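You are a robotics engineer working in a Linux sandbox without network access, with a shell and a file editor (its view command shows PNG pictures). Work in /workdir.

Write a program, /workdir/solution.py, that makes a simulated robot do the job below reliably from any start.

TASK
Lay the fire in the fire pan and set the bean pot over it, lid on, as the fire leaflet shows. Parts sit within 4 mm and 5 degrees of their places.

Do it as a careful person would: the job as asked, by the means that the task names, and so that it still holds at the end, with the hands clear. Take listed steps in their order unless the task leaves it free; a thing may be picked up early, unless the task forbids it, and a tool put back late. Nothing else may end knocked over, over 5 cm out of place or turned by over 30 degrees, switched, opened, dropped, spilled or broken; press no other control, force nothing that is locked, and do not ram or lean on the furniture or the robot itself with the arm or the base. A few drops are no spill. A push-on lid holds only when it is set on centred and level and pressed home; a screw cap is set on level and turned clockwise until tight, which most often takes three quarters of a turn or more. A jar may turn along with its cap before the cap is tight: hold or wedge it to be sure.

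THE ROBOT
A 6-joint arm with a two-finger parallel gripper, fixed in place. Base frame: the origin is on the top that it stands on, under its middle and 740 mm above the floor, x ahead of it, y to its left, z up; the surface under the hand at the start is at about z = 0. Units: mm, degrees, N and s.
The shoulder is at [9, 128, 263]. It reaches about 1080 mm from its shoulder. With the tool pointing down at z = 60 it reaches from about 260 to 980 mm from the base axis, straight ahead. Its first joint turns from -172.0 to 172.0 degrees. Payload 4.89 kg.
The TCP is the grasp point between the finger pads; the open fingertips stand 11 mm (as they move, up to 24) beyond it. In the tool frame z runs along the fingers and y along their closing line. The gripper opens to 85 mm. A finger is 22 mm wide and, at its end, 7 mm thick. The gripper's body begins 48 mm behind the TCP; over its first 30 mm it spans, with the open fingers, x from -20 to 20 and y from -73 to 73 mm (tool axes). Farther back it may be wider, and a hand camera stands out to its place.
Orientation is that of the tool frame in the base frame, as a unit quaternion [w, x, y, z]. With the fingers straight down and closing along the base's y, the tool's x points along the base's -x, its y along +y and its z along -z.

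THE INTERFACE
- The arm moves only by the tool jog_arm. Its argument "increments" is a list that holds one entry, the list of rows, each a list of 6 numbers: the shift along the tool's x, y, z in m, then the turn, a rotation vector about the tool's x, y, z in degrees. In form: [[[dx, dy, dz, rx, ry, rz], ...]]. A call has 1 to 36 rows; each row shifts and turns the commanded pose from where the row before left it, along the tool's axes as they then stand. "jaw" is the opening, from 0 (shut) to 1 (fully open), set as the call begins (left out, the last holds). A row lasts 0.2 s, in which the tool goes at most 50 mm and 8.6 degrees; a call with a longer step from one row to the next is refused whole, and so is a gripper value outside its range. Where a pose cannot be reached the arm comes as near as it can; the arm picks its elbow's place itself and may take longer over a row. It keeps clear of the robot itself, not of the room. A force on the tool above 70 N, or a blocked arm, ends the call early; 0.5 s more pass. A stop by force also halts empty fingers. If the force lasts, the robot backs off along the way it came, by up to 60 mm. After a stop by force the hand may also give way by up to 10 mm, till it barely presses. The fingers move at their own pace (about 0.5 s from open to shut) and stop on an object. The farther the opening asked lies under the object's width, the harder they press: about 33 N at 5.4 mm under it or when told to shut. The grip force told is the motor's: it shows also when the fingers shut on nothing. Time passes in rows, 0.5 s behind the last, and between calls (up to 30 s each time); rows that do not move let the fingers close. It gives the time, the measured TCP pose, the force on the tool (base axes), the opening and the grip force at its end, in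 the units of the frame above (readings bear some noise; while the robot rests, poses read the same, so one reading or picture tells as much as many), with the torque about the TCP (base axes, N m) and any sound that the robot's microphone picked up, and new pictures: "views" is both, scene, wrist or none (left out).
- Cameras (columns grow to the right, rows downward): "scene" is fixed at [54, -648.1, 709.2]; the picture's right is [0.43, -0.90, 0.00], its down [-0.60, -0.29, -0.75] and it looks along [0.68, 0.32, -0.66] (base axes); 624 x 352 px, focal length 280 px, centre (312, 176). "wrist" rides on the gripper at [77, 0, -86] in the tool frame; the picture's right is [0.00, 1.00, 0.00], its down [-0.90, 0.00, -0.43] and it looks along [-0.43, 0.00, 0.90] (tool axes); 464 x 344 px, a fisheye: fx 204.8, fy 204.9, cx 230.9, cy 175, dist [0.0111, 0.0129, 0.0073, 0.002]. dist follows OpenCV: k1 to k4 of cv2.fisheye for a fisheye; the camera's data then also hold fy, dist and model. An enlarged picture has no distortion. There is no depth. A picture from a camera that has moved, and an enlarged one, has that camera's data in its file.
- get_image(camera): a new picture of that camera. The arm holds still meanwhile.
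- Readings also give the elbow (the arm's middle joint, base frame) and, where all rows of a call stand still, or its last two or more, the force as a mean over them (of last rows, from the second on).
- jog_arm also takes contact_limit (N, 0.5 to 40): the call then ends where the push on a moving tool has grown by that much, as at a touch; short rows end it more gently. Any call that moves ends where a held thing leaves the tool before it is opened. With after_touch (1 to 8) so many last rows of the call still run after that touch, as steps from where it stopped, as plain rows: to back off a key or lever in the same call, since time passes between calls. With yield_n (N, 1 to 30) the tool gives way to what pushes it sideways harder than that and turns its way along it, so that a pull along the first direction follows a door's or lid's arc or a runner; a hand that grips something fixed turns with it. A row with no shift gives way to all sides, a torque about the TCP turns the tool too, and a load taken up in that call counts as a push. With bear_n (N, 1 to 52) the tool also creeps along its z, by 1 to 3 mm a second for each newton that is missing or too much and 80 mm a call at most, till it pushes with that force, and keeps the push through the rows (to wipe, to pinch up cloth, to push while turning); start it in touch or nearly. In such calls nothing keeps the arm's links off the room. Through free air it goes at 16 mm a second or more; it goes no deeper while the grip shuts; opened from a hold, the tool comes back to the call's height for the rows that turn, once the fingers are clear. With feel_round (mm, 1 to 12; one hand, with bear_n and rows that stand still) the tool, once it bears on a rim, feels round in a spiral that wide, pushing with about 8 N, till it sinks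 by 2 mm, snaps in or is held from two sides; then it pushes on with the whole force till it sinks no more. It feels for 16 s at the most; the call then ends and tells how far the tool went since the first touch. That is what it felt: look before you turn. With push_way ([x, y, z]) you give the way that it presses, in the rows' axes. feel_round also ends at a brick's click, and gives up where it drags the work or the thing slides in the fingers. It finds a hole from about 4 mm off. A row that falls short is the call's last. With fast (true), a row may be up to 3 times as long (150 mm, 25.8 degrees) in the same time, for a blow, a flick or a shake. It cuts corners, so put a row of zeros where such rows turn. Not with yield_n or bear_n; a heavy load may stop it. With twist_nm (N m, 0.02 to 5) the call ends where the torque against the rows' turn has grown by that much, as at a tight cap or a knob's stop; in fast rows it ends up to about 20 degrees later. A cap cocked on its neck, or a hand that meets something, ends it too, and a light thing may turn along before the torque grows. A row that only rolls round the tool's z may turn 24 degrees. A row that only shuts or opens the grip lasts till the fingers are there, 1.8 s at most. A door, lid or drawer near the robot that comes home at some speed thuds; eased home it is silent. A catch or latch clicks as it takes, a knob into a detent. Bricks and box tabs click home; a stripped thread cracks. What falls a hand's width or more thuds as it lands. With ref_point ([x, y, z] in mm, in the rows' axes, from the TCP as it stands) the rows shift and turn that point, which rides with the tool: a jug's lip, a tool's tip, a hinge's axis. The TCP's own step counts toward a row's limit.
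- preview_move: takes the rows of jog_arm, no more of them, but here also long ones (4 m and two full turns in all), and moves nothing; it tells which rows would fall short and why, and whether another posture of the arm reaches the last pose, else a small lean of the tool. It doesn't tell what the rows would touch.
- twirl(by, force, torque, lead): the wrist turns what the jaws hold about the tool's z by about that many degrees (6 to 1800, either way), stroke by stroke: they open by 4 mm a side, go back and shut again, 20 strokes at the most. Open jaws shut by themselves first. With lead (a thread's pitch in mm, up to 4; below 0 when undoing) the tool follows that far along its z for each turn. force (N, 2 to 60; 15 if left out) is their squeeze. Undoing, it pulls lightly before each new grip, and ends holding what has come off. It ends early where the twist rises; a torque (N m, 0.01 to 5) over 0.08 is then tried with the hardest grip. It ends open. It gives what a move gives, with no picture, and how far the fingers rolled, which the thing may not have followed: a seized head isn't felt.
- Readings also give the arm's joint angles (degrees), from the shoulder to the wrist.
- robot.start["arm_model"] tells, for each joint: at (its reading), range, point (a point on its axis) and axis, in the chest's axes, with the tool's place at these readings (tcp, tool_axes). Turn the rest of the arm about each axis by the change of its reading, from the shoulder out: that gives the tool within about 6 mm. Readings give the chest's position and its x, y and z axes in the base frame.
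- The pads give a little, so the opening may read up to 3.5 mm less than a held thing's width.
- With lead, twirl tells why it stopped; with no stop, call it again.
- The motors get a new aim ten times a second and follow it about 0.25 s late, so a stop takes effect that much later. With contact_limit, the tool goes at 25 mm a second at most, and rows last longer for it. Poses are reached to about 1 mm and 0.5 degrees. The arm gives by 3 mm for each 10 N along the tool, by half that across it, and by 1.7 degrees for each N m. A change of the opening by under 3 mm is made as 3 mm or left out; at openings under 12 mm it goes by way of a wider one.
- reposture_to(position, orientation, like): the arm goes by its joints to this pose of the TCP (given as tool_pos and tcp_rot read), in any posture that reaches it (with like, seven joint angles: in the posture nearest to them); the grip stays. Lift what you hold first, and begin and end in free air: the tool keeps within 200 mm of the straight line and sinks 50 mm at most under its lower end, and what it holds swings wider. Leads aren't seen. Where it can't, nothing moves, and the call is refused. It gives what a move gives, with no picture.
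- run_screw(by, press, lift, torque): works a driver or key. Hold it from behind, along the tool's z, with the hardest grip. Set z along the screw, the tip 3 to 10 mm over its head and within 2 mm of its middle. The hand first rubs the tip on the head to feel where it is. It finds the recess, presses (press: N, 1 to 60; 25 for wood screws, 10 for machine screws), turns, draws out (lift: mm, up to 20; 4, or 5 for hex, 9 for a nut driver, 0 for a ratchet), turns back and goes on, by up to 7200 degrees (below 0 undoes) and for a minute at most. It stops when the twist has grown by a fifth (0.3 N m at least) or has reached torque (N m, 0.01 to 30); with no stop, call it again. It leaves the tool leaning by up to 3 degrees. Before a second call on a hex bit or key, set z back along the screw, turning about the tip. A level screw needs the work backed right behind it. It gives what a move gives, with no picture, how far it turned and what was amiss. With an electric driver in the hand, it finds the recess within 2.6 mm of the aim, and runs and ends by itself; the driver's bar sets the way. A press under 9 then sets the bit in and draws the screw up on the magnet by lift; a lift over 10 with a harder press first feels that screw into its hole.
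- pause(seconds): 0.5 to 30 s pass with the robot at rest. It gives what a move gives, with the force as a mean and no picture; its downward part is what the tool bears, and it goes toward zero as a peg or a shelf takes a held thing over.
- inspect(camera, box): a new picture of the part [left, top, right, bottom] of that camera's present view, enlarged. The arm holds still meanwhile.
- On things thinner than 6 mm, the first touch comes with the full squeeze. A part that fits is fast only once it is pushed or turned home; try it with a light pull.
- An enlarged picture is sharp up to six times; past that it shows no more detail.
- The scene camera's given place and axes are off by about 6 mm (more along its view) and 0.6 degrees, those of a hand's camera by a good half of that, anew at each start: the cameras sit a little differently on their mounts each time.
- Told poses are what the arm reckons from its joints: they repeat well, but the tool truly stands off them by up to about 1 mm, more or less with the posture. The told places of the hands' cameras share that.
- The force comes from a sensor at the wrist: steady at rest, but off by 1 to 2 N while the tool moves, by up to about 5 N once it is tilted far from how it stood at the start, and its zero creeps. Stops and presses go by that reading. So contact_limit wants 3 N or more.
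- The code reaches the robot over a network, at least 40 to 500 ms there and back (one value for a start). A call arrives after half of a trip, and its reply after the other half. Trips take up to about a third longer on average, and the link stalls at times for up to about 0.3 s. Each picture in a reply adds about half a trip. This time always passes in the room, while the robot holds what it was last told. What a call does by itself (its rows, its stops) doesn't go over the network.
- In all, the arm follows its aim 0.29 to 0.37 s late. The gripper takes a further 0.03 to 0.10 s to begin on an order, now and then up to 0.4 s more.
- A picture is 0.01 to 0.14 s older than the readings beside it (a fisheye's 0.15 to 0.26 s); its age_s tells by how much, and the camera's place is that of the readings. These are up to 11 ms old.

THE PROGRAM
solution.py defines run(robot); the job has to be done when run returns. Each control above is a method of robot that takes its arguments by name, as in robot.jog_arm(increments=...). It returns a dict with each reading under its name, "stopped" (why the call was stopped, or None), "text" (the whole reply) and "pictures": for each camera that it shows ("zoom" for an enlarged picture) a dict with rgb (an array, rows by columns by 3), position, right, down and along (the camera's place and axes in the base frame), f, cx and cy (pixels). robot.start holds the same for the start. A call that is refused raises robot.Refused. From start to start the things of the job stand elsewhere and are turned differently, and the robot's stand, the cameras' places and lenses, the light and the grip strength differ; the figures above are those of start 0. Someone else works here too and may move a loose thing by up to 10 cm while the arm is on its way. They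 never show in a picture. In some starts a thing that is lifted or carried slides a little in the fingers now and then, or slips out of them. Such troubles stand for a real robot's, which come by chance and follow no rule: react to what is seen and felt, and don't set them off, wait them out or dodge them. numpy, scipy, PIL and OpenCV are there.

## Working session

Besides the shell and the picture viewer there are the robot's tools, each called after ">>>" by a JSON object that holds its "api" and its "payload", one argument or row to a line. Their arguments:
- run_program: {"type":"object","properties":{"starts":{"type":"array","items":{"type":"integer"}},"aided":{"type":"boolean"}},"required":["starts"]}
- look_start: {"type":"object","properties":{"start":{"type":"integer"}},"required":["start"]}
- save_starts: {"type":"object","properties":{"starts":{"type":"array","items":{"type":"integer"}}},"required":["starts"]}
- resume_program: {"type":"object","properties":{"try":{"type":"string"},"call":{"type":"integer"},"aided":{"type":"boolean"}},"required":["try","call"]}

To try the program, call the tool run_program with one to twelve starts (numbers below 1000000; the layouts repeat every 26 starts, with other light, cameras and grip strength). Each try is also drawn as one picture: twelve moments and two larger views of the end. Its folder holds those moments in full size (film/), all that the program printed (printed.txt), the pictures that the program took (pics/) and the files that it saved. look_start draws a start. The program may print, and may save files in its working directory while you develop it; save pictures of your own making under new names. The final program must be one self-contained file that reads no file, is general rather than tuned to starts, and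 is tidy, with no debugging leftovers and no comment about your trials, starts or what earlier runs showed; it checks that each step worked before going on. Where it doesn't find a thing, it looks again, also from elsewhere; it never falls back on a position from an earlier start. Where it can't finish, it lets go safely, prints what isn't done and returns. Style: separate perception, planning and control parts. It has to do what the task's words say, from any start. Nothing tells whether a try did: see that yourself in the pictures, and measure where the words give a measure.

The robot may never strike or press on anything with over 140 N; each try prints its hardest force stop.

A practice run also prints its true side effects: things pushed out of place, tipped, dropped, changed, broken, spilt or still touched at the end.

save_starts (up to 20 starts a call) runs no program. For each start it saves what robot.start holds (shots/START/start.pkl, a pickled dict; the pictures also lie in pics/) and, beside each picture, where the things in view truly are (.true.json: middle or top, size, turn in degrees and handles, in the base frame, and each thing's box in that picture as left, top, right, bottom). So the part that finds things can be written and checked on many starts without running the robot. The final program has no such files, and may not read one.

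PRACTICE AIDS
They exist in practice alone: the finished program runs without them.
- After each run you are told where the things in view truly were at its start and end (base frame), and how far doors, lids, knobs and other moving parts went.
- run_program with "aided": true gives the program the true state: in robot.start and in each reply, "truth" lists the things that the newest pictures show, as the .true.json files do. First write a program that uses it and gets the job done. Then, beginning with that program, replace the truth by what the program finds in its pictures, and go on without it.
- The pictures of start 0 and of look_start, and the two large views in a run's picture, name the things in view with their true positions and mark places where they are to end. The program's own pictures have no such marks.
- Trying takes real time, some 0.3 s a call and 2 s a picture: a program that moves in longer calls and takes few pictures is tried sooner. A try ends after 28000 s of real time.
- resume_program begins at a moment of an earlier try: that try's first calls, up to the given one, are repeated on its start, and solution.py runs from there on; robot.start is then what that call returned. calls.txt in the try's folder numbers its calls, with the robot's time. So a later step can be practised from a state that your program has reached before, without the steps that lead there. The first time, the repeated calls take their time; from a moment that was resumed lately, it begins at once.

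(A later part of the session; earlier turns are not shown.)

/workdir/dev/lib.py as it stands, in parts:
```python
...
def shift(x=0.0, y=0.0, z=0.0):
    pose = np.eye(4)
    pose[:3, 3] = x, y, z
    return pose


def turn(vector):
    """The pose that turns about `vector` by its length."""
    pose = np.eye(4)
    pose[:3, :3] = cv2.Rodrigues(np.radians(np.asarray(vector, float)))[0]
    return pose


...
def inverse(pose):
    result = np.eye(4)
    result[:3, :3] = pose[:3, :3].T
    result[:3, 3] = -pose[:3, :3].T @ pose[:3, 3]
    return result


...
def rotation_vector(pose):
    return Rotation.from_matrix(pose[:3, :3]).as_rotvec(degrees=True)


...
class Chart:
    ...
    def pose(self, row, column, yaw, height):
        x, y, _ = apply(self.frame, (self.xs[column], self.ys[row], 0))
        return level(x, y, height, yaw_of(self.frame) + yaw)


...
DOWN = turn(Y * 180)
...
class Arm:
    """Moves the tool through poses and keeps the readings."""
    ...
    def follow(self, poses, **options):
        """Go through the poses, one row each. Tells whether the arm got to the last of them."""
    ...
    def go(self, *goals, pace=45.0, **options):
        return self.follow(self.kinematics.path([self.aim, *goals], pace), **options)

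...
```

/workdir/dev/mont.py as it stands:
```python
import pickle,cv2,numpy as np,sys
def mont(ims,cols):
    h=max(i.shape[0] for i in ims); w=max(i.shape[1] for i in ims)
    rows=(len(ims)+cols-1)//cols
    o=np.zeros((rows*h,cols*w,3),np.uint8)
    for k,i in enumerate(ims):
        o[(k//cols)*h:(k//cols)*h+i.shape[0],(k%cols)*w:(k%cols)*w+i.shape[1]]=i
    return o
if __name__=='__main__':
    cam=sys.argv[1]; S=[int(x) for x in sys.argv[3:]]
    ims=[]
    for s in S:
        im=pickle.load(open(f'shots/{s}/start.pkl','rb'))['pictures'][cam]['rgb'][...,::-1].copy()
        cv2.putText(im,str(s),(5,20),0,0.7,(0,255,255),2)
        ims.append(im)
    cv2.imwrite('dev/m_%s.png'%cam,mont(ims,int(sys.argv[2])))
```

```bash
cd /workdir/runs/014_start3; ls | head -100 | tr '\n' ' '; cut -c1-210 printed.txt | sed 's/stopped in row.*/STOP/' | head -130
```

```text
calls.txt d001_look_grate.jpg d002_look_grate.jpg d003_hand_grate.jpg d004_hand_grate.jpg d005_laid_grate.jpg d006_look_starter.jpg d007_look_starter.jpg d008_hand_starter.jpg d009_hand_starter.jpg d010_laid_starter.jpg d011_look_stick.jpg d012_look_stick.jpg d013_hand_stick.jpg d014_hand_stick.jpg d015_laid_stick.jpg d016_look_stick.jpg d017_look_stick.jpg d018_hand_stick.jpg d019_hand_stick.jpg d020_laid_stick.jpg d021_look_stick.jpg d022_look_stick.jpg d023_hand_stick.jpg d024_hand_stick.jpg d025_laid_stick.jpg d026_look_stick.jpg d027_look_stick.jpg d028_hand_stick.jpg d029_hand_stick.jpg d030_laid_stick.jpg d031_look_stick.jpg d032_look_stick.jpg d033_hand_stick.jpg d034_hand_stick.jpg d035_laid_stick.jpg d036_look_stick.jpg d037_look_stick.jpg d038_hand_stick.jpg d039_hand_stick.jpg d040_laid_stick.jpg d041_look_stick.jpg d042_look_stick.jpg d043_hand_stick.jpg d044_hand_stick.jpg d045_laid_stick.jpg d046_look_stick.jpg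 d047_look_stick.jpg d048_hand_stick.jpg d049_hand_stick.jpg d050_laid_stick.jpg d051_look_leg.jpg d052_look_leg.jpg d053_hand_leg.jpg d054_hand_leg.jpg d055_laid_leg.jpg d056_look_leg.jpg d057_look_leg.jpg d058_hand_leg.jpg d059_hand_leg.jpg d060_laid_leg.jpg d061_look_leg.jpg d062_look_leg.jpg d063_hand_leg.jpg d064_hand_leg.jpg d065_laid_leg.jpg d066_look_leg.jpg d067_look_leg.jpg d068_hand_leg.jpg d069_hand_leg.jpg d070_laid_leg.jpg d071_look_ring.jpg d072_look_ring.jpg film film.png pics printed.txt solution.py   calibrate 6 [595.19 112.04  11.39] yaw 0.1 tilt 0.0 [ 2.06  3.23 -1.22] [0.38 0.24 0.01]
  update: [('grate', 800, 142, 12), ('ring', 279, 122, 20), ('pot', 950, 131, 11), ('lid', 264, -55, 11), ('stick', 790, 9, 21), ('stick', 790, -89, 21), ('stick', 790, -40, 21), ('stick', 947, 9, 21), ('stick'
== the grate t=20.4 cpu=18: [800.17 141.73  11.97] yaw 0.1 tilt 0.0 grip at [-0.   -0.   18.97] lean 0 open 78 joints [753.48  76.6  -89.46]
    jog 8 {'jaw': 0.9176470588235294} ok=True t=36.9 at [914.6 180.3 187.1] err [ 0.41 -0.26  0.06] [-0.2   0.14  0.4 ] w=78.0 F=[ 1.3 -1.  -0.5] M=[0.11, 0.18, 0.01] 
  [1] confirm grate True [799.47 142.11  10.78] yaw 0.2 tilt 0.1 sup [0.96]
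  [2] confirm grate True [799.67 141.61  11.65] yaw 0.0 tilt 0.2 sup [0.94, 0.96]
    jog 10 {'contact_limit': 6.0} ok=True t=42.0 at [799.6 141.9  30.8] err [-0.09  0.15  0.53] [-0.08 -0.41  0.35] w=78.0 F=[ 0.4  0.  -0.3] M=[0.0, 0.06, 0.01] 
    jog 1 {'jaw': 0.0} ok=True t=43.8 at [799.7 141.6  30.7] err [ 0.01 -0.15  0.43] [-0.16 -0.01  0.35] w=69.7 F=[-0.8   0.07  2.54] M=[-0.05, -0.27, -0.14] 
  inhand grate share 0.91 shift [-0.47  0.35  0.15] rot [-0.1  -0.67 -0.2 ] world [594.06 113.38  46.61] yaw 0.2 tilt 0.5
  [3] drift [-0.4  -0.08]
  inhand grate share 0.91 shift [ 0.16  0.1  -0.11] rot [0.12 0.18 0.06] world [595.52 112.41  32.01] yaw -0.3 tilt 0.4
  [4] drift [-0.84 -0.11]
    jog 9 {'contact_limit': 4.0} ok=False t=53.2 at [595.1 112.   35.1] err [0.59 0.97 3.1 ] [-0.25 -0.16  0.05] w=69.7 F=[-0.2 -0.1 -5.7] M=[0.01, -0.04, 0.0] STOP
    jog 1 {'jaw': 0.9176470588235294} ok=True t=54.3 at [595.2 112.   35.1] err [0.1 0.  0. ] [0. 0. 0.] w=78.0 F=[ 0.1   0.25 -1.14] M=[-0.06, 0.04, -0.01] 
  [5] LAID the grate off [-0.13 -0.04  0.37] yaw 0.2 tilt 0.1
== the fire starter t=55.9 cpu=20: [367.03 -80.45  25.44] yaw 41.0 tilt 0.2 grip at [-0.   -4.05 14.68] lean 15 open 50 joints [373.69 143.95   7.29]
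    jog 19 {'jaw': 0.5882352941176471} ok=True t=60.9 at [ 348.9 -193.8  117.6] err [-0.96 -0.25 -1.26] [-0.38 -0.26 -0.08] w=49.9 F=[ 1.1  0.4 -0.2] M=[-0.01, 0.18, 0.08] 
  [6] confirm starter True [367.2  -80.19  27.23] yaw 40.0 tilt 0.2 sup [0.95]
  [7] confirm starter True [367.25 -80.15  27.64] yaw 39.9 tilt 0.2 sup [0.95, 0.93]
    jog 10 {'contact_limit': 6.0} ok=True t=65.7 at [369.8 -83.6  42.3] err [-0.7   0.04 -1.04] [-0.1  -0.26 -0.09] w=49.9 F=[ 0.8 -0.2 -0.5] M=[0.07, 0.13, 0.04] 
    jog 1 {'jaw': 0.0} ok=True t=67.4 at [369.7 -83.6  42.6] err [-0.8   0.04 -0.74] [-0.1  -0.26 -0.09] w=29.9 F=[0.91 0.09 0.17] M=[0.02, 0.18, 0.08] 
  inhand starter share 0.91 shift [ 1.08 -0.67  0.09] rot [-0.03 -0.58 -0.48] world [593.2  111.85  66.32] yaw 90.5 tilt 1.0
  [8] drift [0. 0.]
  inhand starter share 0.91 shift [-0.21  0.07  0.14] rot [ 0.06 -0.03 -0.05] world [595.43 112.35  51.04] yaw 89.9 tilt 0.3
  [9] drift [0. 0.]
    jog 5 {'contact_limit': 4.0} ok=False t=76.5 at [601.1 112.5  57.1] err [-0.17  1.1   4.17] [-0.01 -0.52  0.4 ] w=29.9 F=[0.8 0.  0.1] M=[-0.02, 0.12, 0.04] STOP
    jog 1 {'jaw': 0.5882352941176471} ok=True t=77.6 at [601.1 112.5  57.1] err [0. 0. 0.] [0. 0. 0.] w=49.7 F=[ 0.95  0.26 -0.01] M=[-0.03, 0.15, 0.04] 
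  [10] LAID the fire starter off [-0.11  0.24  2.5 ] yaw -0.3 tilt 0.3
== a stick of layer 1 t=79.2 cpu=22: [476.57 -38.03  21.03] yaw 0.1 tilt 0.3 grip at [40.   0.  18.8] lean 0 open 36 joints [458.25 131.22 -21.7 ]
    jog 7 {'jaw': 0.4235294117647059} ok=True t=83.2 at [ 521.  -141.3  165. ] err [ 1.64 -1.49  0.05] [ 0.09  0.3  -0.25] w=36.1 F=[0.9 0.5 0.5] M=[-0.07, 0.15, 0.01] 
  [11] confirm stick True [476.13 -36.65  20.37] yaw 0.2 tilt 0.3 sup [0.96]
  [12] confirm stick True [476.16 -37.18  21.47] yaw 0.2 tilt 0.2 sup [0.95, 0.9]
    jog 10 {'contact_limit': 6.0} ok=True t=88.0 at [516.7 -38.1  41. ] err [ 0.96 -0.84  0.6 ] [ 0.08  0.17 -0.11] w=36.1 F=[0.8 0.2 0.5] M=[-0.04, 0.14, 0.0] 
    jog 1 {'jaw': 0.0} ok=True t=89.1 at [516.8 -38.2  40.1] err [ 1.06 -0.94 -0.3 ] [-0.04  0.17 -0.11] w=17.9 F=[0.39 0.62 0.92] M=[-0.14, 0.06, -0.01] 
  inhand stick share 0.89 shift [ 0.31 -0.99 -2.32] rot [-0.25  1.74 -0.48] world [594.54 150.45  61.98] yaw 0.7 tilt 1.9
  [13] drift [-0.55  0.4 ]
  inhand stick share 0.90 shift [-0.47 -0.25  0.41] rot [-0.13  0.44  0.08] world [595.03 152.19  45.45] yaw 0.1 tilt 0.7
  [14] drift [-0.23  0.28]
    jog 6 {'contact_limit': 4.0} ok=False t=99.0 at [634.3 152.7  54.9] err [-0.88  0.31  3.34] [-0.12  0.72 -0.46] w=17.9 F=[0.5 0.7 0.4] M=[-0.08, 0.08, -0.02] STOP
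    jog 1 {'jaw': 0.4235294117647059} ok=True t=100.1 at [634.3 152.7  54.9] err [0. 0. 0.] [ 0.23 -0.46 -0.  ] w=36.1 F=[0.09 0.2  0.67] M=[0.02, 0.02, 0.02] 
  [15] LAID a stick of layer 1 off [-0.83  0.51  0.64] yaw -0.3 tilt 0.0
== a stick of layer 1 t=101.7 cpu=24: [790.34   8.93  21.47] yaw 0.0 tilt 0.3 grip at [-40.    0.   18.8] lean 0 open 36 joints [691.4   89.92 -10.42]
  [16] confirm stick True [790.     9.41  20.75] yaw 0.2 tilt 0.3 sup [0.96]
  [17] confirm stick True [790.35   9.47  20.71] yaw 0.1 tilt 0.3 sup [0.95, 0.95]
    jog 10 {'contact_limit': 6.0} ok=True t=111.8 at [750.9   9.3  39.2] err [ 0.33 -0.84  0.55] [ 0.36 -0.41  0.14] w=36.1 F=[0.1 0.1 0.2] M=[-0.02, 0.03, 0.02] 
    jog 1 {'jaw': 0.0} ok=True t=113.0 at [750.9   9.3  39.3] err [ 0.33 -0.84  0.65] [ 0.36 -0.53  0.03] w=17.9 F=[0.35 0.21 0.54] M=[-0.04, 0.07, 0.02] 
  inhand stick share 0.90 shift [ 0.14 -0.59 -0.31] rot [ 0.29 -0.87 -0.26] world [595.33  71.37  60.  ] yaw -0.1 tilt 1.5
  [18] drift [ 0.15 -0.08]
  inhand stick share 0.90 shift [-0.51  0.21 -0.29] rot [ 0.06 -0.44  0.18] world [595.88  71.8   46.19] yaw -0.0 tilt 0.7
  [19] drift [-3.3  -2.38]
    jog 5 {'contact_limit': 4.0} ok=False t=121.4 at [552.9  70.   55.6] err [ 1.53 -0.06  3.85] [ 0.1  -0.64  0.4 ] w=17.9 F=[ 1.2 -0.1  0.6] M=[0.01, 0.04, 0.0] STOP
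    jog 1 {'jaw': 0.4235294117647059} ok=True t=122.5 at [552.6  70.   55.5] err [-0.3  0.  -0.1] [0. 0. 0.] w=36.1 F=[ 0.53 -0.22  0.22] M=[0.02, 0.1, 0.0] 
  [20] LAID a stick of layer 1 off [-3.99 -2.12  0.95] yaw 0.2 tilt 0.1
== a stick of layer 2 t=124.1 cpu=26: [ 513.55 -104.53   20.05] yaw 158.5 tilt 0.4 grip at [-40.   -0.   18.8] lean 0 open 36 joints [504.   123.75  -7.38]
  [21] confirm stick True [ 513.24 -103.46   20.8 ] yaw 158.5 tilt 0.2 sup [0.96]
  [22] confirm stick True [ 513.32 -103.43   20.68] yaw 158.5 tilt 0.2 sup [0.95, 0.88]
    jog 10 {'contact_limit': 6.0} ok=True t=134.7 at [ 550.5 -118.8   39.1] err [ 0.73  0.29 -0.52] [ 0.08  0.22 -0.13] w=36.1 F=[ 0.2  0.2 -0.2] M=[-0.04, 0.05, 0.01] 
    jog 1 {'jaw': 0.0} ok=True t=136.0 at [ 550.5 -118.7   39.1] err [ 0.73  0.39 -0.52] [ 0.08  0.22 -0.13] w=17.9 F=[ 0.35 -0.04  0.06] M=[0.01, 0.04, 0.02] 
  inhand stick share 0.87 shift [ 1.09  0.08 -1.81] rot [-0.08  2.35  0.27] world [555.05 111.81  79.81] yaw -89.7 tilt 2.2
  [23] drift [-0.49 -0.35]
  inhand stick share 0.87 shift [-0.25 -0.1  -0.22] rot [-0.08  0.24 -0.01] world [554.15 111.73  64.4 ] yaw -90.3 tilt 0.5
  [24] drift [-0.52 -0.07]
    jog 5 {'contact_limit': 4.0} ok=False t=145.8 at [555.  152.2  73.6] err [-1.2   0.58  5.65] [-0.1   0.47 -0.24] w=17.9 F=[ 0.3  0.1 -0.1] M=[-0.01, 0.06, 0.01] STOP
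    jog 1 {'jaw': 0.4235294117647059} ok=True t=147.0 at [555.  151.8  74.7] err [ 0.  -0.4  1.1] [-0.08 -0.73  0.  ] w=36.1 F=[0.24 0.01 0.04] M=[0.03, 0.04, 0.0] 
  [25] LAID a stick of layer 2 off [-0.78  0.25  0.82] yaw 0.2 tilt 0.1
== a stick of layer 2 t=148.5 cpu=28: [790.26 -40.17  20.95] yaw -0.0 tilt 0.1 grip at [40.   0.  18.8] lean 0 open 36 joints [771.12  72.39 -12.96]
  [26] confirm stick True [789.78 -39.88  20.24] yaw 0.2 tilt 0.1 sup [0.96]
  [27] confirm stick True [789.84 -39.62  19.79] yaw 0.2 tilt 0.0 sup [0.96, 0.89]
    jog 10 {'contact_limit': 6.0} ok=True t=158.2 at [829.9 -39.6  38.4] err [ 0.95  0.03 -1.23] [-0.18 -0.15 -0.07] w=36.1 F=[ 0.9 -0.2  0.5] M=[0.02, 0.14, 0.01] 
    jog 1 {'jaw': 0.0} ok=True t=159.3 at [829.9 -39.6  38.7] err [ 0.95  0.03 -0.93] [-0.18 -0.15 -0.07] w=17.9 F=[ 0.7  -0.23  0.63] M=[0.03, 0.11, 0.02] 
  inhand stick share 0.87 shift [ 0.44  0.62 -2.45] rot [0.24 1.96 0.5 ] world [634.91 110.63  80.82] yaw 89.7 tilt 1.5
  [28] drift [-0.73 -0.33]
  inhand stick share 0.87 shift [-0.12 -0.12 -0.28] rot [ 0.04  0.55 -0.2 ] world [635.12 112.24  63.61] yaw 90.2 tilt 0.7
  [29] drift [-0.49 -0.52]
    jog 5 {'contact_limit': 4.0} ok=False t=168.8 at [635.1 151.2  75.2] err [ 0.21 -0.99  7.87] [ 0.04 -0.46 -0.32] w=17.9 F=[ 0.7 -0.2 -0.1] M=[0.03, 0.1, -0.01] STOP
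    jog 1 {'jaw': 0.4235294117647059} ok=True t=169.9 at [635.1 151.2  75.1] err [ 0.   0.  -0.1] [0. 0. 0.] w=36.1 F=[ 0.73 -0.24  0.16] M=[0.05, 0.13, 0.0] 
  [30] LAID a stick of layer 2 off [-0.96  0.55  0.61] yaw 0.3 tilt 0.1
== a stick of layer 3 t=171.5 cpu=29: [790.29 -88.88  21.41] yaw 0.2 tilt 0.3 grip at [-0.   0.  18.8] lean 0 open 36 joints [734.8   80.76 -17.53]
  [31] confirm stick True [790.31 -88.08  21.09] yaw -0.0 tilt 0.4 sup [0.96]
  [32] confirm stick True [789.94 -88.64  22.27] yaw 0.1 tilt 0.1 sup [0.95, 0.93]
    jog 10 {'contact_limit': 6.0} ok=True t=180.4 at [790.7 -89.1  41.2] err [-0.35 -0.32 -0.87] [0.1  0.33 0.1 ] w=36.1 F=[ 0.4 -0.2  0.2] M=[0.02, 0.08, 0.01] 
    jog 1 {'jaw': 0.0} ok=True t=181.6 at [790.7 -89.1  41.5] err [-0.35 -0.32 -0.57] [-0.01  0.33  0.1 ] w=17.9 F=[ 0.05 -0.45  1.  ] M=[0.07, 0.04, -0.01] 
  inhand stick share 0.89 shift [ 0.11 -0.6   0.82] rot [-0.46  0.49 -0.12] world [594.33  71.97  95.05] yaw 0.2 tilt 0.8
  [33] drift [-0.09  0.52]
  inhand stick share 0.91 shift [0.22 0.23 0.18] rot [ 0.05  0.   -0.  ] world [595.15  72.15  81.66] yaw -0.2 tilt 0.1
  [34] drift [-0.11  0.53]
    jog 5 {'contact_limit': 4.0} ok=False t=190.2 at [596.2  72.8  92.7] err [-0.13  0.15  3.97] [ 0.18  0.44 -0.24] w=17.9 F=[ 0.8 -0.2  0. ] M=[0.04, 0.17, 0.0] STOP
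    jog 1 {'jaw': 0.4235294117647059} ok=True t=191.4 at [596.2  72.8  92.6] err [ 0.   0.  -0.1] [0. 0. 0.] w=36.1 F=[ 0.48 -0.45  0.03] M=[0.08, 0.11, 0.0] 
  [35] LAID a stick of layer 3 off [-0.47 -0.52  0.73] yaw 0.3 tilt 0.1
== a stick of layer 3 t=192.9 cpu=30: [946.85   8.89  21.27] yaw -0.1 tilt 0.0 grip at [-0.   0.  18.8] lean 0 open 36 joints [886.67  36.19  -8.  ]
  [36] confirm stick True [946.99   8.95  20.75] yaw 0.2 tilt 0.1 sup [0.96]
  [37] confirm stick True [947.1    9.58  19.54] yaw 0.1 tilt 0.1 sup [0.96, 0.94]
    jog 10 {'contact_limit': 6.0} ok=True t=200.6 at [946.8   9.8  38.6] err [ 0.18 -1.48  1.49] [-0.1  -0.19  0.12] w=36.1 F=[ 0.8 -0.1  0.2] M=[0.04, 0.12, 0.02] 
    jog 1 {'jaw': 0.0} ok=True t=201.7 at [946.8   9.8  38.8] err [ 0.18 -1.48  1.69] [-0.1  -0.19  0.12] w=17.9 F=[ 0.32 -0.16  0.64] M=[0.06, 0.06, 0.01] 
  inhand stick share 0.91 shift [-0.14  0.32 -0.62] rot [ 0.21 -0.11 -0.16] world [595.13 152.8   96.76] yaw 0.2 tilt 0.4
  [38] drift [0.31 0.32]
  inhand stick share 0.91 shift [ 0.19 -0.17 -0.69] rot [-0.12 -0.34 -0.1 ] world [595.85 151.92  82.05] yaw -0.3 tilt 0.9
  [39] drift [0.07 0.14]
    jog 5 {'contact_limit': 4.0} ok=False t=211.3 at [595.2 152.9  89.9] err [0.18 1.11 2.83] [ 0.02 -0.34 -0.05] w=17.9 F=[-0.1  0.1  0.8] M=[-0.03, 0.01, 0.02] STOP
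    jog 1 {'jaw': 0.4235294117647059} ok=True t=212.4 at [595.2 152.9  89.9] err [0. 0. 0.] [0. 0. 0.] w=36.1 F=[ 0.28 -0.13  0.35] M=[0.0, 0.03, 0.02] 
  [40] LAID a stick of layer 3 off [ 4.64 -0.53 -0.09] yaw 0.3 tilt 0.1
== a stick of layer 4 t=213.9 cpu=31: [946.77 -40.09  21.16] yaw 0.2 tilt 0.0 grip at [-0.   0.  18.8] lean 0 open 36 joints [887.6   35.77 -11.46]
  [41] confirm stick True [947.36 -40.32  21.12] yaw 0.2 tilt 0.1 sup [0.96]
  [42] confirm stick True [947.48 -39.53  19.52] yaw 0.1 tilt 0.2 sup [0.95, 0.94]
    jog 10 {'contact_limit': 6.0} ok=True t=221.9 at [947.  -40.2  38.6] err [-1.28 -2.35 -0.95] [-0.42  0.26  0.16] w=36.1 F=[-0.2  0.   0. ] M=[-0.02, -0.01, 0.0] 
    jog 1 {'jaw': 0.0} ok=True t=223.0 at [947.  -40.2  38.8] err [-1.28 -2.35 -0.75] [-0.42  0.26  0.16] w=17.9 F=[-0.1   0.23  0.48] M=[-0.08, 0.0, 0.0] 
  inhand stick share 0.91 shift [ 1.25 -0.18 -0.89] rot [-0.18 -0.28 -0.18] world [634.84 109.92 115.01] yaw 89.9 tilt 0.7
  [43] drift [-0.41 -0.06]
  inhand stick share 0.90 shift [ 0.27  0.11 -0.6 ] rot [0.06 1.33 0.01] world [635.54 111.34  99.62] yaw 90.2 tilt 1.6
  [44] drift [-0.6  -0.37]
    jog 6 {'contact_limit': 4.0} ok=False t=232.6 at [635.2 112.9 108.1] err [-0.23 -1.13  3.95] [-0.35  0.4   0.68] w=17.9 F=[0.5 0.6 1.5] M=[-0.13, 0.05, 0.02] STOP
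    jog 1 {'jaw': 0.4235294117647059} ok=True t=233.7 at [635.  112.7 108.3] err [-0.2 -0.2  0.2] [ 0.32 -0.32 -0.08] w=36.1 F=[0.35 0.04 0.84] M=[-0.03, 0.04, 0.0] 
  [45] LAID a stick of layer 4 off [-0.26 -0.7   0.17] yaw -0.1 tilt 0.2
== a stick of layer 4 t=235.2 cpu=32: [946.41 -88.34  22.03] yaw -0.0 tilt 0.1 grip at [-0.   0.  18.8] lean 0 open 36 joints [891.14  34.08 -14.33]
  [46] confirm stick True [946.62 -89.35  21.07] yaw 0.3 tilt 0.2 sup [0.96]
  [47] confirm stick True [946.87 -88.87  20.04] yaw 0.1 tilt 0.1 sup [0.96, 0.91]
    jog 10 {'contact_limit': 6.0} ok=True t=243.9 at [947.1 -89.1  38.9] err [ 0.7   1.49 -0.63] [-0.77 -0.2  -0.45] w=36.1 F=[ 0.  -0.2  0.7] M=[0.02, 0.03, 0.0] 
    jog 1 {'jaw': 0.0} ok=True t=245.1 at [947.  -89.2  39.4] err [ 0.6   1.39 -0.13] [-0.65 -0.08 -0.34] w=17.9 F=[ 0.28 -0.12  0.91] M=[-0.07, 0.12, -0.01] 
  inhand stick share 0.91 shift [ 0.5   0.4  -0.61] rot [ 0.27 -1.31 -0.32] world [554.52 110.76 114.74] yaw 90.7 tilt 2.0
  [48] drift [-0.35 -0.11]
  inhand stick share 0.89 shift [ 0.36  0.11 -1.14] rot [ 0.07  0.27 -0.  ] world [554.95 111.04 100.74] yaw 90.2 tilt 0.5
  [49] drift [-0.58 -0.26]
    jog 5 {'contact_limit': 4.0} ok=False t=255.1 at [555.7 113.4 108.8] err [-0.25 -1.38  5.43] [ 0.3  -0.68  0.26] w=17.9 F=[ 0.2 -0.5  0.5] M=[0.07, 0.06, 0.01] STOP
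    jog 1 {'jaw': 0.4235294117647059} ok=True t=256.2 at [555.7 113.4 108.8] err [0. 0. 0.] [ 0.08 -0.08 -0.49] w=36.1 F=[0.35 0.01 0.22] M=[-0.04, 0.1, 0.02] 
  [50] LAID a stick of layer 4 off [-0.11 -0.35  0.4 ] yaw -0.2 tilt 0.0
== a leg t=257.7 cpu=33: [429.86  87.83  11.06] yaw 0.0 tilt 0.2 grip at [ -0.     0.   123.24] lean 0 open 36 joints [379.49 140.32  -7.49]
  [51] confirm leg True [431.03  89.39  10.91] yaw 0.0 tilt 0.2 sup [0.88]
  [52] confirm leg True [430.26  87.44  14.24] yaw 0.0 tilt 0.1 sup [0.87, 0.92]
    jog 10 {'contact_limit': 6.0} ok=True t=266.2 at [430.7  87.6 137.6] err [-0.34  0.27 -0.43] [ 0.5   0.21 -0.62] w=36.1 F=[1.2 0.3 0.4] M=[-0.06, 0.18, 0.01] 
    jog 1 {'jaw': 0.0} ok=True t=267.4 at [430.8  87.8 137.8] err [-0.24  0.47 -0.23] [ 0.27 -0.02 -0.5 ] w=20.0 F=[0.99 0.29 0.52] M=[0.07, 0.06, 0.01] 
```

View /workdir/runs/014_start3/film.png

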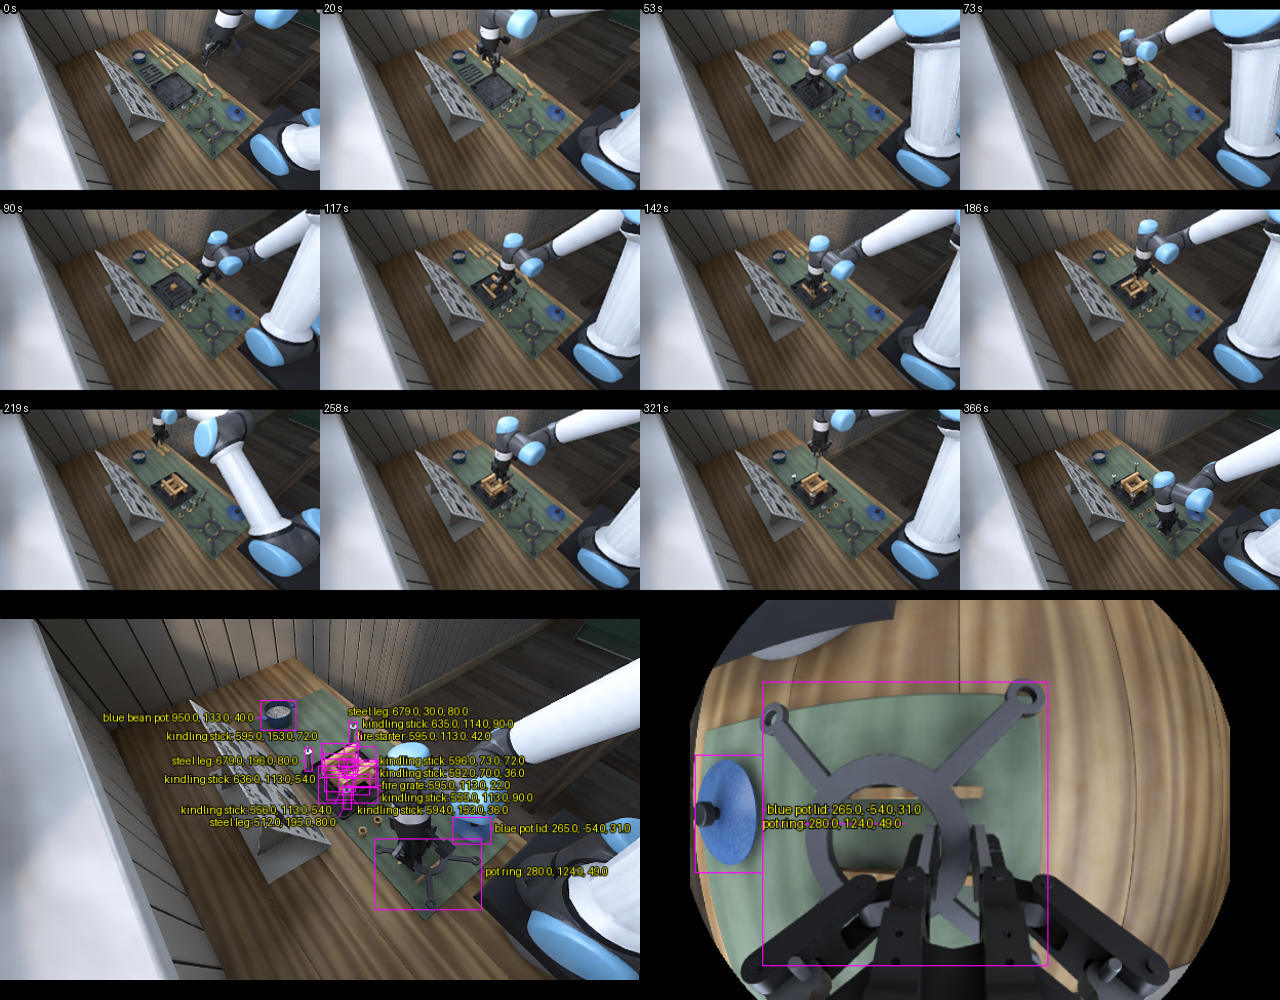

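```bash
cd /workdir/runs/014_start3; cut -c1-210 printed.txt | sed 's/stopped in row.*/STOP/' | sed -n 131,170p; cat ../../dev/m.py; python ../../dev/m.py /tmp/a.jpg 4 0.5 d004* d009* d019* d020* d040* d053* d054* d055* d069* d070* d071* d072*; python -c "
import cv2; print(cv2.imread('d004_hand_grate.jpg').shape, cv2.imread('/tmp/a.jpg').shape)"; head -5 calls.txt; ls pics | head
```

```text
  inhand leg share 0.88 shift [ 1.45 -0.47  0.96] rot [0.23 0.54 0.03] world [676.37 196.2   69.68] yaw 0.2 tilt 0.6
  [53] drift [0.47 0.11]
  inhand leg share 0.90 shift [-0.31  0.37 -0.03] rot [-0.06 -0.01  0.03] world [677.97 195.32  57.1 ] yaw 0.3 tilt 0.1
  [54] drift [0.37 0.34]
    jog 26 {'contact_limit': 4.0} ok=False t=281.0 at [679.6 195.2 141.6] err [-0.48  1.39  3.68] [ 0.32  0.06 -0.46] w=20.0 F=[0.6 0.1 0.7] M=[-0.03, 0.08, -0.01] STOP
    jog 1 {'jaw': 0.4235294117647059} ok=True t=282.1 at [679.6 195.3 141.5] err [ 0.   0.1 -0.1] [0. 0. 0.] w=35.6 F=[0.62 0.18 0.49] M=[-0.06, 0.09, 0.0] 
  [55] LAID a leg off [0.9  0.51 0.7 ] yaw -0.0 tilt 0.1
== a leg t=283.6 cpu=34: [429.81 142.44  11.34] yaw 0.0 tilt 0.1 grip at [ -0.     0.   123.24] lean 0 open 36 joints [396.62 137.76   1.34]
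  [56] confirm leg True [430.38 142.2   11.95] yaw 0.0 tilt 0.3 sup [0.88]
  [57] confirm leg True [430.46 142.68  14.67] yaw 0.0 tilt 0.2 sup [0.87, 0.92]
    jog 10 {'contact_limit': 6.0} ok=True t=291.4 at [430.9 142.1 138.5] err [ 0.27  1.   -0.59] [ 0.12 -0.07  0.07] w=35.6 F=[0.2 0.  0.6] M=[0.02, 0.06, 0.01] 
    jog 1 {'jaw': 0.0} ok=True t=292.5 at [430.9 142.1 138.7] err [ 0.27  1.   -0.39] [ 0.12 -0.19  0.07] w=20.0 F=[ 0.19 -0.07  0.85] M=[0.01, 0.02, 0.01] 
  inhand leg share 0.90 shift [ 0.92 -0.43  1.58] rot [-0.41  0.24 -0.05] world [511.44 195.95  69.79] yaw 0.1 tilt 0.6
  [58] drift [0.45 0.14]
  inhand leg share 0.90 shift [-0.51  0.18 -0.06] rot [0.05 0.07 0.12] world [513.   194.23  57.06] yaw -0.0 tilt 0.2
  [59] drift [0.65 0.27]
    jog 26 {'contact_limit': 4.0} ok=False t=304.0 at [513.7 195.8 142.8] err [0.75 0.27 4.88] [ 0.03 -0.18  0.16] w=20.0 F=[ 0.6 -0.1  0.4] M=[0.0, 0.1, 0.04] STOP
    jog 1 {'jaw': 0.4235294117647059} ok=True t=305.1 at [513.7 195.8 142.8] err [0. 0. 0.] [0. 0. 0.] w=35.6 F=[0.45 0.09 0.27] M=[-0.04, 0.03, 0.04] 
  [60] LAID a leg off [ 1.22 -0.27  1.77] yaw -0.0 tilt 0.1
== a leg t=306.6 cpu=35: [429.74  32.03  12.1 ] yaw 0.0 tilt 0.1 grip at [ -0.     0.   123.24] lean 0 open 36 joints [371.97 141.33  13.76]
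  [61] confirm leg True [430.41  32.29  11.48] yaw 0.0 tilt 0.2 sup [0.92]
  [62] confirm leg True [430.95  32.77  13.23] yaw 0.0 tilt 0.1 sup [0.93, 0.91]
    jog 10 {'contact_limit': 6.0} ok=True t=314.4 at [430.8  31.6 136.4] err [-0.47 -0.03 -0.48] [0.2  0.41 0.33] w=35.6 F=[0.6 0.  0.5] M=[-0.02, 0.1, 0.01] 
    jog 1 {'jaw': 0.0} ok=True t=315.5 at [430.7  31.4 136.5] err [-0.57 -0.23 -0.38] [-0.19  0.28  0.33] w=20.0 F=[0.61 0.   0.49] M=[-0.01, 0.13, 0.01] 
  inhand leg share 0.89 shift [ 0.97 -1.16  0.12] rot [ 0.08  0.25 -0.03] world [676.26  28.34  70.91] yaw 0.1 tilt 0.3
  [63] drift [ 0.41 -0.17]
  inhand leg share 0.91 shift [-0.09  0.1   0.17] rot [-0.03  0.07  0.01] world [679.4   28.64  57.12] yaw 0.1 tilt 0.3
  [64] drift [ 0.52 -0.25]
    jog 26 {'contact_limit': 4.0} ok=False t=329.1 at [679.7  28.6 140.6] err [ 0.1  -1.3   3.94] [-0.24  0.15 -0.01] w=20.0 F=[ 0.8 -0.4  0.8] M=[0.07, 0.11, 0.03] STOP
    jog 1 {'jaw': 0.4235294117647059} ok=True t=330.2 at [679.7  28.6 140.5] err [ 0.   0.  -0.1] [-0.   -0.    0.03] w=35.6 F=[ 0.74 -0.32  0.67] M=[0.06, 0.13, 0.03] 
  [65] LAID a leg off [ 0.98 -0.09  0.7 ] yaw 0.0 tilt 0.2
== a leg t=331.8 cpu=36: [429.6  198.11  11.67] yaw 0.0 tilt 0.1 grip at [ -0.     0.   123.24] lean 0 open 36 joints [419.07 134.39   9.42]
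  [66] confirm leg True [429.72 198.23  11.57] yaw 0.0 tilt 0.1 sup [0.91]
  [67] confirm leg True [429.53 197.95  14.6 ] yaw 0.0 tilt 0.3 sup [0.89, 0.93]
    jog 10 {'contact_limit': 6.0} ok=True t=339.1 at [430.7 196.8 138.1] err [ 0.6   1.04 -0.93] [0.17 0.18 0.08] w=35.6 F=[0.6 0.3 0. ] M=[-0.02, 0.11, 0.0] 
    jog 1 {'jaw': 0.0} ok=True t=340.2 at [430.8 196.9 138.4] err [ 0.7   1.14 -0.63] [0.17 0.18 0.08] w=20.0 F=[0.57 0.45 0.58] M=[-0.08, 0.08, -0.01] 
  inhand leg share 0.88 shift [-0.11 -0.59  0.78] rot [-0.28 -0.11 -0.1 ] world [511.96  27.77  70.62] yaw -30.1 tilt 0.1
  [68] drift [-0.01  0.01]
  inhand leg share 0.91 shift [-0.21  0.21 -0.05] rot [-0.    0.21  0.01] world [513.06  29.98  56.57] yaw -29.5 tilt 0.5
  [69] drift [0.54 0.29]
import sys,cv2
sys.path.insert(0,'/workdir/dev')
from mont import mont
out=sys.argv[1]; cols=int(sys.argv[2]); sc=float(sys.argv[3])
ims=[]
for f in sys.argv[4:]:
    im=cv2.imread(f); im=cv2.resize(im,None,fx=sc,fy=sc,interpolation=cv2.INTER_CUBIC if sc>=1 else cv2.INTER_AREA)
    cv2.putText(im,f.split('/')[-1][:-4],(5,14),0,0.45,(0,255,255),1); ims.append(im)
cv2.imwrite(out,mont(ims,cols))
(696, 696, 3) (1044, 1392, 3)
1 1.8 s jog_arm
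2 1.9 s inspect
3 3.9 s jog_arm
4 4.0 s inspect
5 5.8 s jog_arm
000_scene.json
000_scene.png
000_wrist.json
000_wrist.png
002_zoom.json
002_zoom.png
004_zoom.json
004_zoom.png
007_zoom.json
007_zoom.png
```

View /tmp/a.jpg

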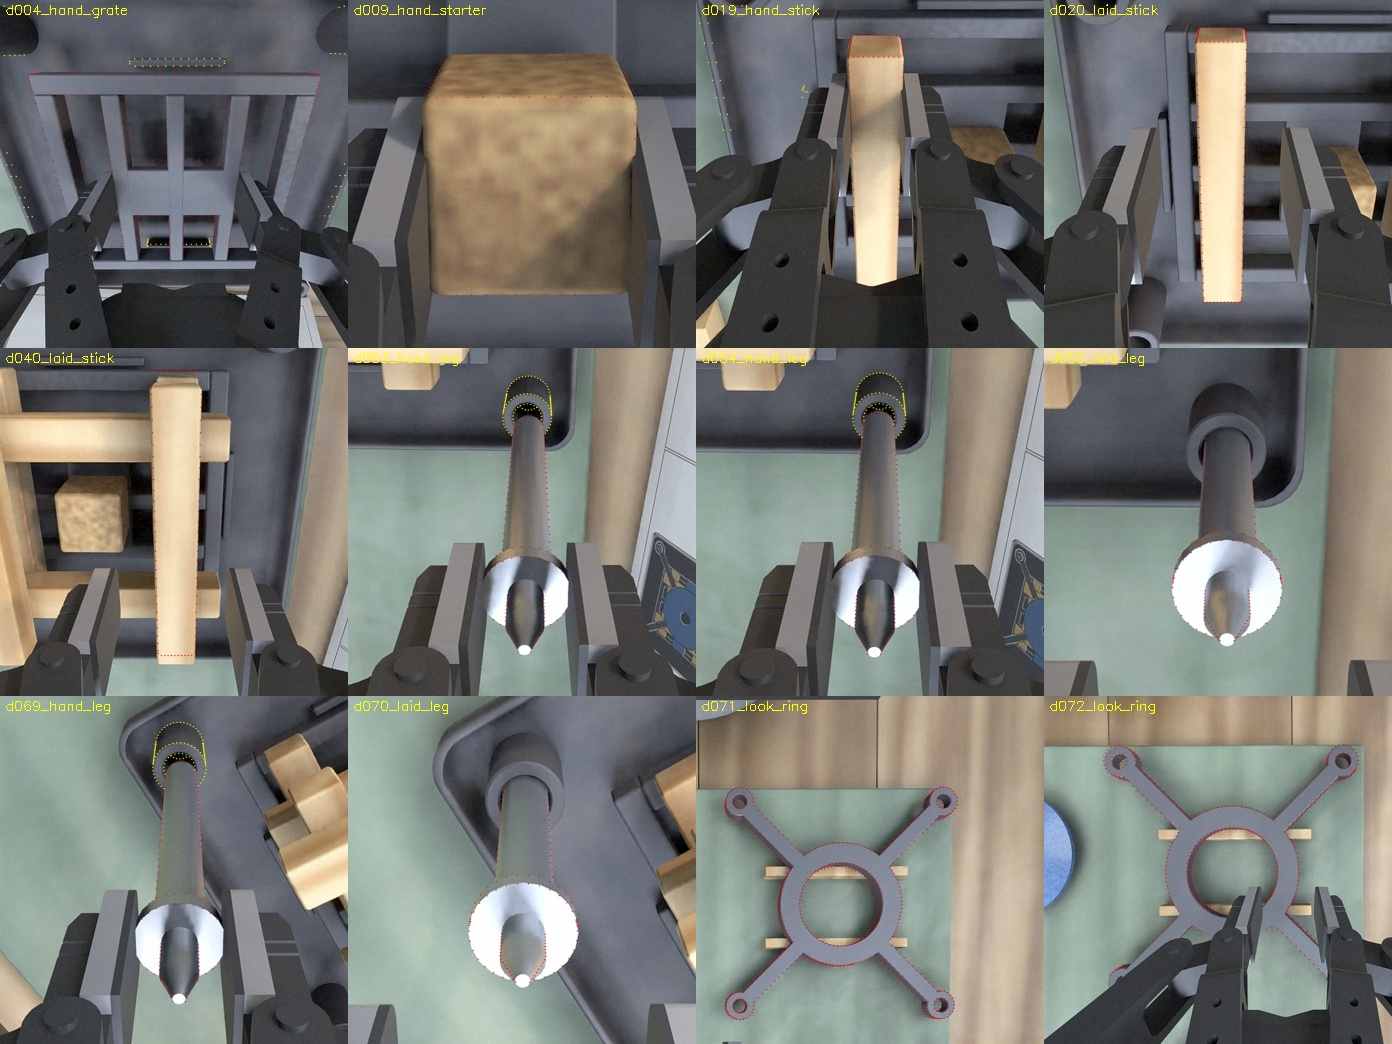

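```bash
cd /workdir; cat > dev/exp1.py <<'EOF'
np.set_printoptions(precision=2, suppress=True, linewidth=200)
def run(robot):
    arm = Arm(robot)
    def show(tag, aim=None):
        aim = arm.aim if aim is None else aim
        print(f"{tag:14s} t={arm.reply.get('time_s')} err {arm.pose[:3,3]-aim[:3,3]} rot {rotation_vector(arm.pose@inverse(aim))} z={arm.pose[2,3]:.1f} F={arm.force}")
    print(arm.pose)
    P = shift(700, -60, 60) @ DOWN
    arm.go(P, jaw=0.2); show('go'); print(arm.reply['text']); print(list(arm.reply))
    arm.follow([arm.aim]); show('still')
    arm.follow([arm.aim]*3); show('still3')
    for d in (0.3,0.3,0.3,0.5,1,-0.3,-0.5,-1,-2,2):
        arm.follow([shift(d)@arm.aim]); show(f'x{d}')
    for d in (0.3,0.3,0.5,1,-0.3,-0.5,-1,-2,2):
        arm.follow([shift(0,d)@arm.aim]); show(f'y{d}')
    for d in (-10,-5,5,10):
        arm.go(shift(z=d)@arm.aim, pace=8); show(f'z{d}')
    for k in range(3):
        arm.go(shift(-100,100*k,100)@turn(Z*0)@P); show('far'); arm.go(P); show('back')
    for pace, lim in ((1.5,4),(1.0,3),(3,6)):
        arm.go(shift(z=-14)@P); show('low')
        ok = arm.go(shift(z=-32)@P, pace=pace, contact_limit=lim); show('touch', P); print(arm.reply['text'][:700])
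        arm.aim = shift(z=arm.pose[2,3]-P[2,3]) @ P
        arm.follow([arm.aim]*3); show('still')
        arm.go(P); show('back')
    arm.go(shift(z=-20)@P); show('low')
    arm.follow([arm.aim]*5, bear_n=4); show('bear', P); print(arm.reply['text'][:700])
    arm.aim = shift(z=arm.pose[2,3]-P[2,3]) @ P
    arm.go(P); show('back')
    r = robot.inspect(camera='wrist', box=[100,100,200,200]); print(list(r), r['text'][:500], {k:v for k,v in r['pictures']['zoom'].items() if k!='rgb'})
EOF
cat dev/lib.py dev/exp1.py > solution.py
```

```text
(no output)
```

>>> {"api": "run_program", "payload": {
  "starts": [3]
}}

```text
start 3: the program ran to its end; ended at 58 s after 48 calls; force stops 0; side effects: none; picture: runs/015_start3/film.png
truly, at the start (base frame, mm): fire grate middle [800.0, 143.0, 18.0], turned 0.0 degrees; fire starter middle [367.0, -79.0, 27.0], turned 130.0 degrees; kindling stick middle [476.0, -37.0, 21.0], turned -180.0 degrees; kindling stick middle [513.0, -103.0, 21.0], turned -22.0 degrees; kindling stick middle [790.0, 10.0, 21.0], turned 0.0 degrees; kindling stick middle [790.0, -39.0, 21.0], turned 0.0 degrees; kindling stick middle [790.0, -88.0, 21.0], turned 0.0 degrees; kindling stick middle [947.0, 10.0, 21.0], turned 0.0 degrees; kindling stick middle [947.0, -39.0, 21.0], turned 0.0 degrees; kindling stick middle [947.0, -88.0, 21.0], turned 0.0 degrees; steel leg middle [430.0, 33.0, 76.0], turned 0.0 degrees; steel leg middle [430.0, 88.0, 76.0], turned 0.0 degrees; steel leg middle [430.0, 143.0, 76.0], turned 0.0 degrees; steel leg middle [430.0, 198.0, 76.0], turned 0.0 degrees; pot ring middle [280.0, 123.0, 25.0], turned 0.0 degrees; blue bean pot middle [950.0, 133.0, 40.0], turned 0.0 degrees
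truly, at the end (base frame, mm): fire grate middle [800.0, 143.0, 18.0], turned 0.0 degrees; fire starter middle [367.0, -79.0, 27.0], turned 130.0 degrees; kindling stick middle [476.0, -37.0, 21.0], turned -180.0 degrees; kindling stick middle [513.0, -103.0, 21.0], turned -22.0 degrees; kindling stick middle [790.0, 10.0, 21.0], turned 0.0 degrees; kindling stick middle [790.0, -39.0, 21.0], turned 0.0 degrees; kindling stick middle [790.0, -88.0, 21.0], turned 0.0 degrees; kindling stick middle [947.0, 10.0, 21.0], turned 0.0 degrees; kindling stick middle [947.0, -39.0, 21.0], turned 0.0 degrees; kindling stick middle [947.0, -88.0, 21.0], turned 0.0 degrees; steel leg middle [430.0, 33.0, 76.0], turned 0.0 degrees; steel leg middle [430.0, 88.0, 76.0], turned 0.0 degrees; steel leg middle [430.0, 143.0, 76.0], turned 0.0 degrees; steel leg middle [430.0, 198.0, 76.0], turned 0.0 degrees; pot ring middle [280.0, 123.0, 25.0], turned 0.0 degrees; blue bean pot middle [950.0, 133.0, 40.0], turned 0.0 degrees
99.4, 140.8, 90.0, -17.4]
elbow: [330.0, -76.8, 582.1]
joints allow a turn about the tool's z of: [190.0, -150.0]
chest position: [-0.0, -0.1, 263.0]
chest axes: [[1.0, 0.0, 0.0], [0.0, 1.0, 0.0], [0.0, 0.0, 1.0]]
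stopped in row 13: the force on the tool changed by as much as was asked; the commanded pose now lies on the row's line, as far along as the tool got
still          t=48.0 err [ 0.1 -0.3  0. ] rot [0. 0. 0.] z=36.1 F=[-0.38 -0.13 -0.13]
back           t=48.9 err [ 0.2 -0.3  0.1] rot [ 0.   -0.11  0.  ] z=60.1 F=[ 0.8 -0.1 -1.3]
low            t=49.8 err [ 0.1 -0.3  0. ] rot [0. 0. 0.] z=46.0 F=[ 0.  -0.2  0. ]
touch          t=51.5 err [  0.   -0.4 -23.7] rot [0. 0. 0.] z=36.3 F=[-0.3  0.1  1.2]
time_s: 51.5
tool_pos: [700.0, -60.4, 36.3]
tcp_rot: [0.0, 0.0, 1.0, 0.0]
contact_force: [-0.3, 0.1, 1.2]
moment: [-0.02, 0.0, 0.03]
grip_width: 17.2
grasp_force: 0.1
joint angles: [-17.4, 41.4, 0.0, 99.4, 140.8, 90.0, -17.4]
elbow: [330.1, -77.0, 582.1]
joints allow a turn about the tool's z of: [190.0, -150.0]
chest position: [-0.0, -0.1, 263.0]
chest axes: [[1.0, 0.0, 0.0], [0.0, 1.0, 0.0], [0.0, 0.0, 1.0]]
stopped in row 5: the force on the tool changed by as much as was asked; the commanded pose now lies on the row's line, as far along as the tool got
still          t=52.9 err [ 0.  -0.4  0. ] rot [0. 0. 0.] z=36.3 F=[-0.21  0.12  0.68]
back           t=53.8 err [-0.1 -0.4 -0.1] rot [ 0.   -0.11  0.  ] z=59.9 F=[ 0.6  0.4 -0.7]
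low            t=54.7 err [ 0.1 -0.4 -0.5] rot [0. 0. 0.] z=39.5 F=[0.2 0.4 0.2]
bear           t=56.5 err [  0.4  -0.4 -24.1] rot [0. 0. 0.] z=35.9 F=[-0.14 -0.12  2.34]
time_s: 56.5
tool_pos: [700.4, -60.4, 35.9]
tcp_rot: [0.0, 0.0, 1.0, 0.0]
contact_force: [-0.5, 0.2, 4.3]
mean force: [-0.14, -0.12, 2.34]
moment: [0.01, 0.22, 0.0]
grip_width: 17.2
grasp_force: 0.1
joint angles: [-17.4, 41.4, 0.0, 99.4, 140.8, 90.0, -17.4]
elbow: [330.0, -77.0, 582.3]
joints allow a turn about the tool's z of: [190.0, -150.0]
chest position: [-0.0, -0.1, 263.0]
chest axes: [[1.0, 0.0, 0.0001], [0.0, 1.0, 0.0], [-0.0001, 0.0, 1.0]]
back           t=57.4 err [ 0.3 -0.4 -1.6] rot [0. 0. 0.] z=58.4 F=[ 0.9 -0.3 -0.5]
['stopped', 'text', '3.65 times; it has an f, cx and cy of its own', 'pictures'] 3.65 times; it has an f, cx and cy of its own {'position': array([623.2, -61.3, 144. ]), 'right': array([ 0.,  1., -0.]), 'down': array([ 0.9 , -0.  ,  0.43]), 'along': array([ 0.43, -0.  , -0.9 ]), 'f': 746.7, 'cx': 578.0, 'cy': 344.7, 'age_s': 0.186}
```

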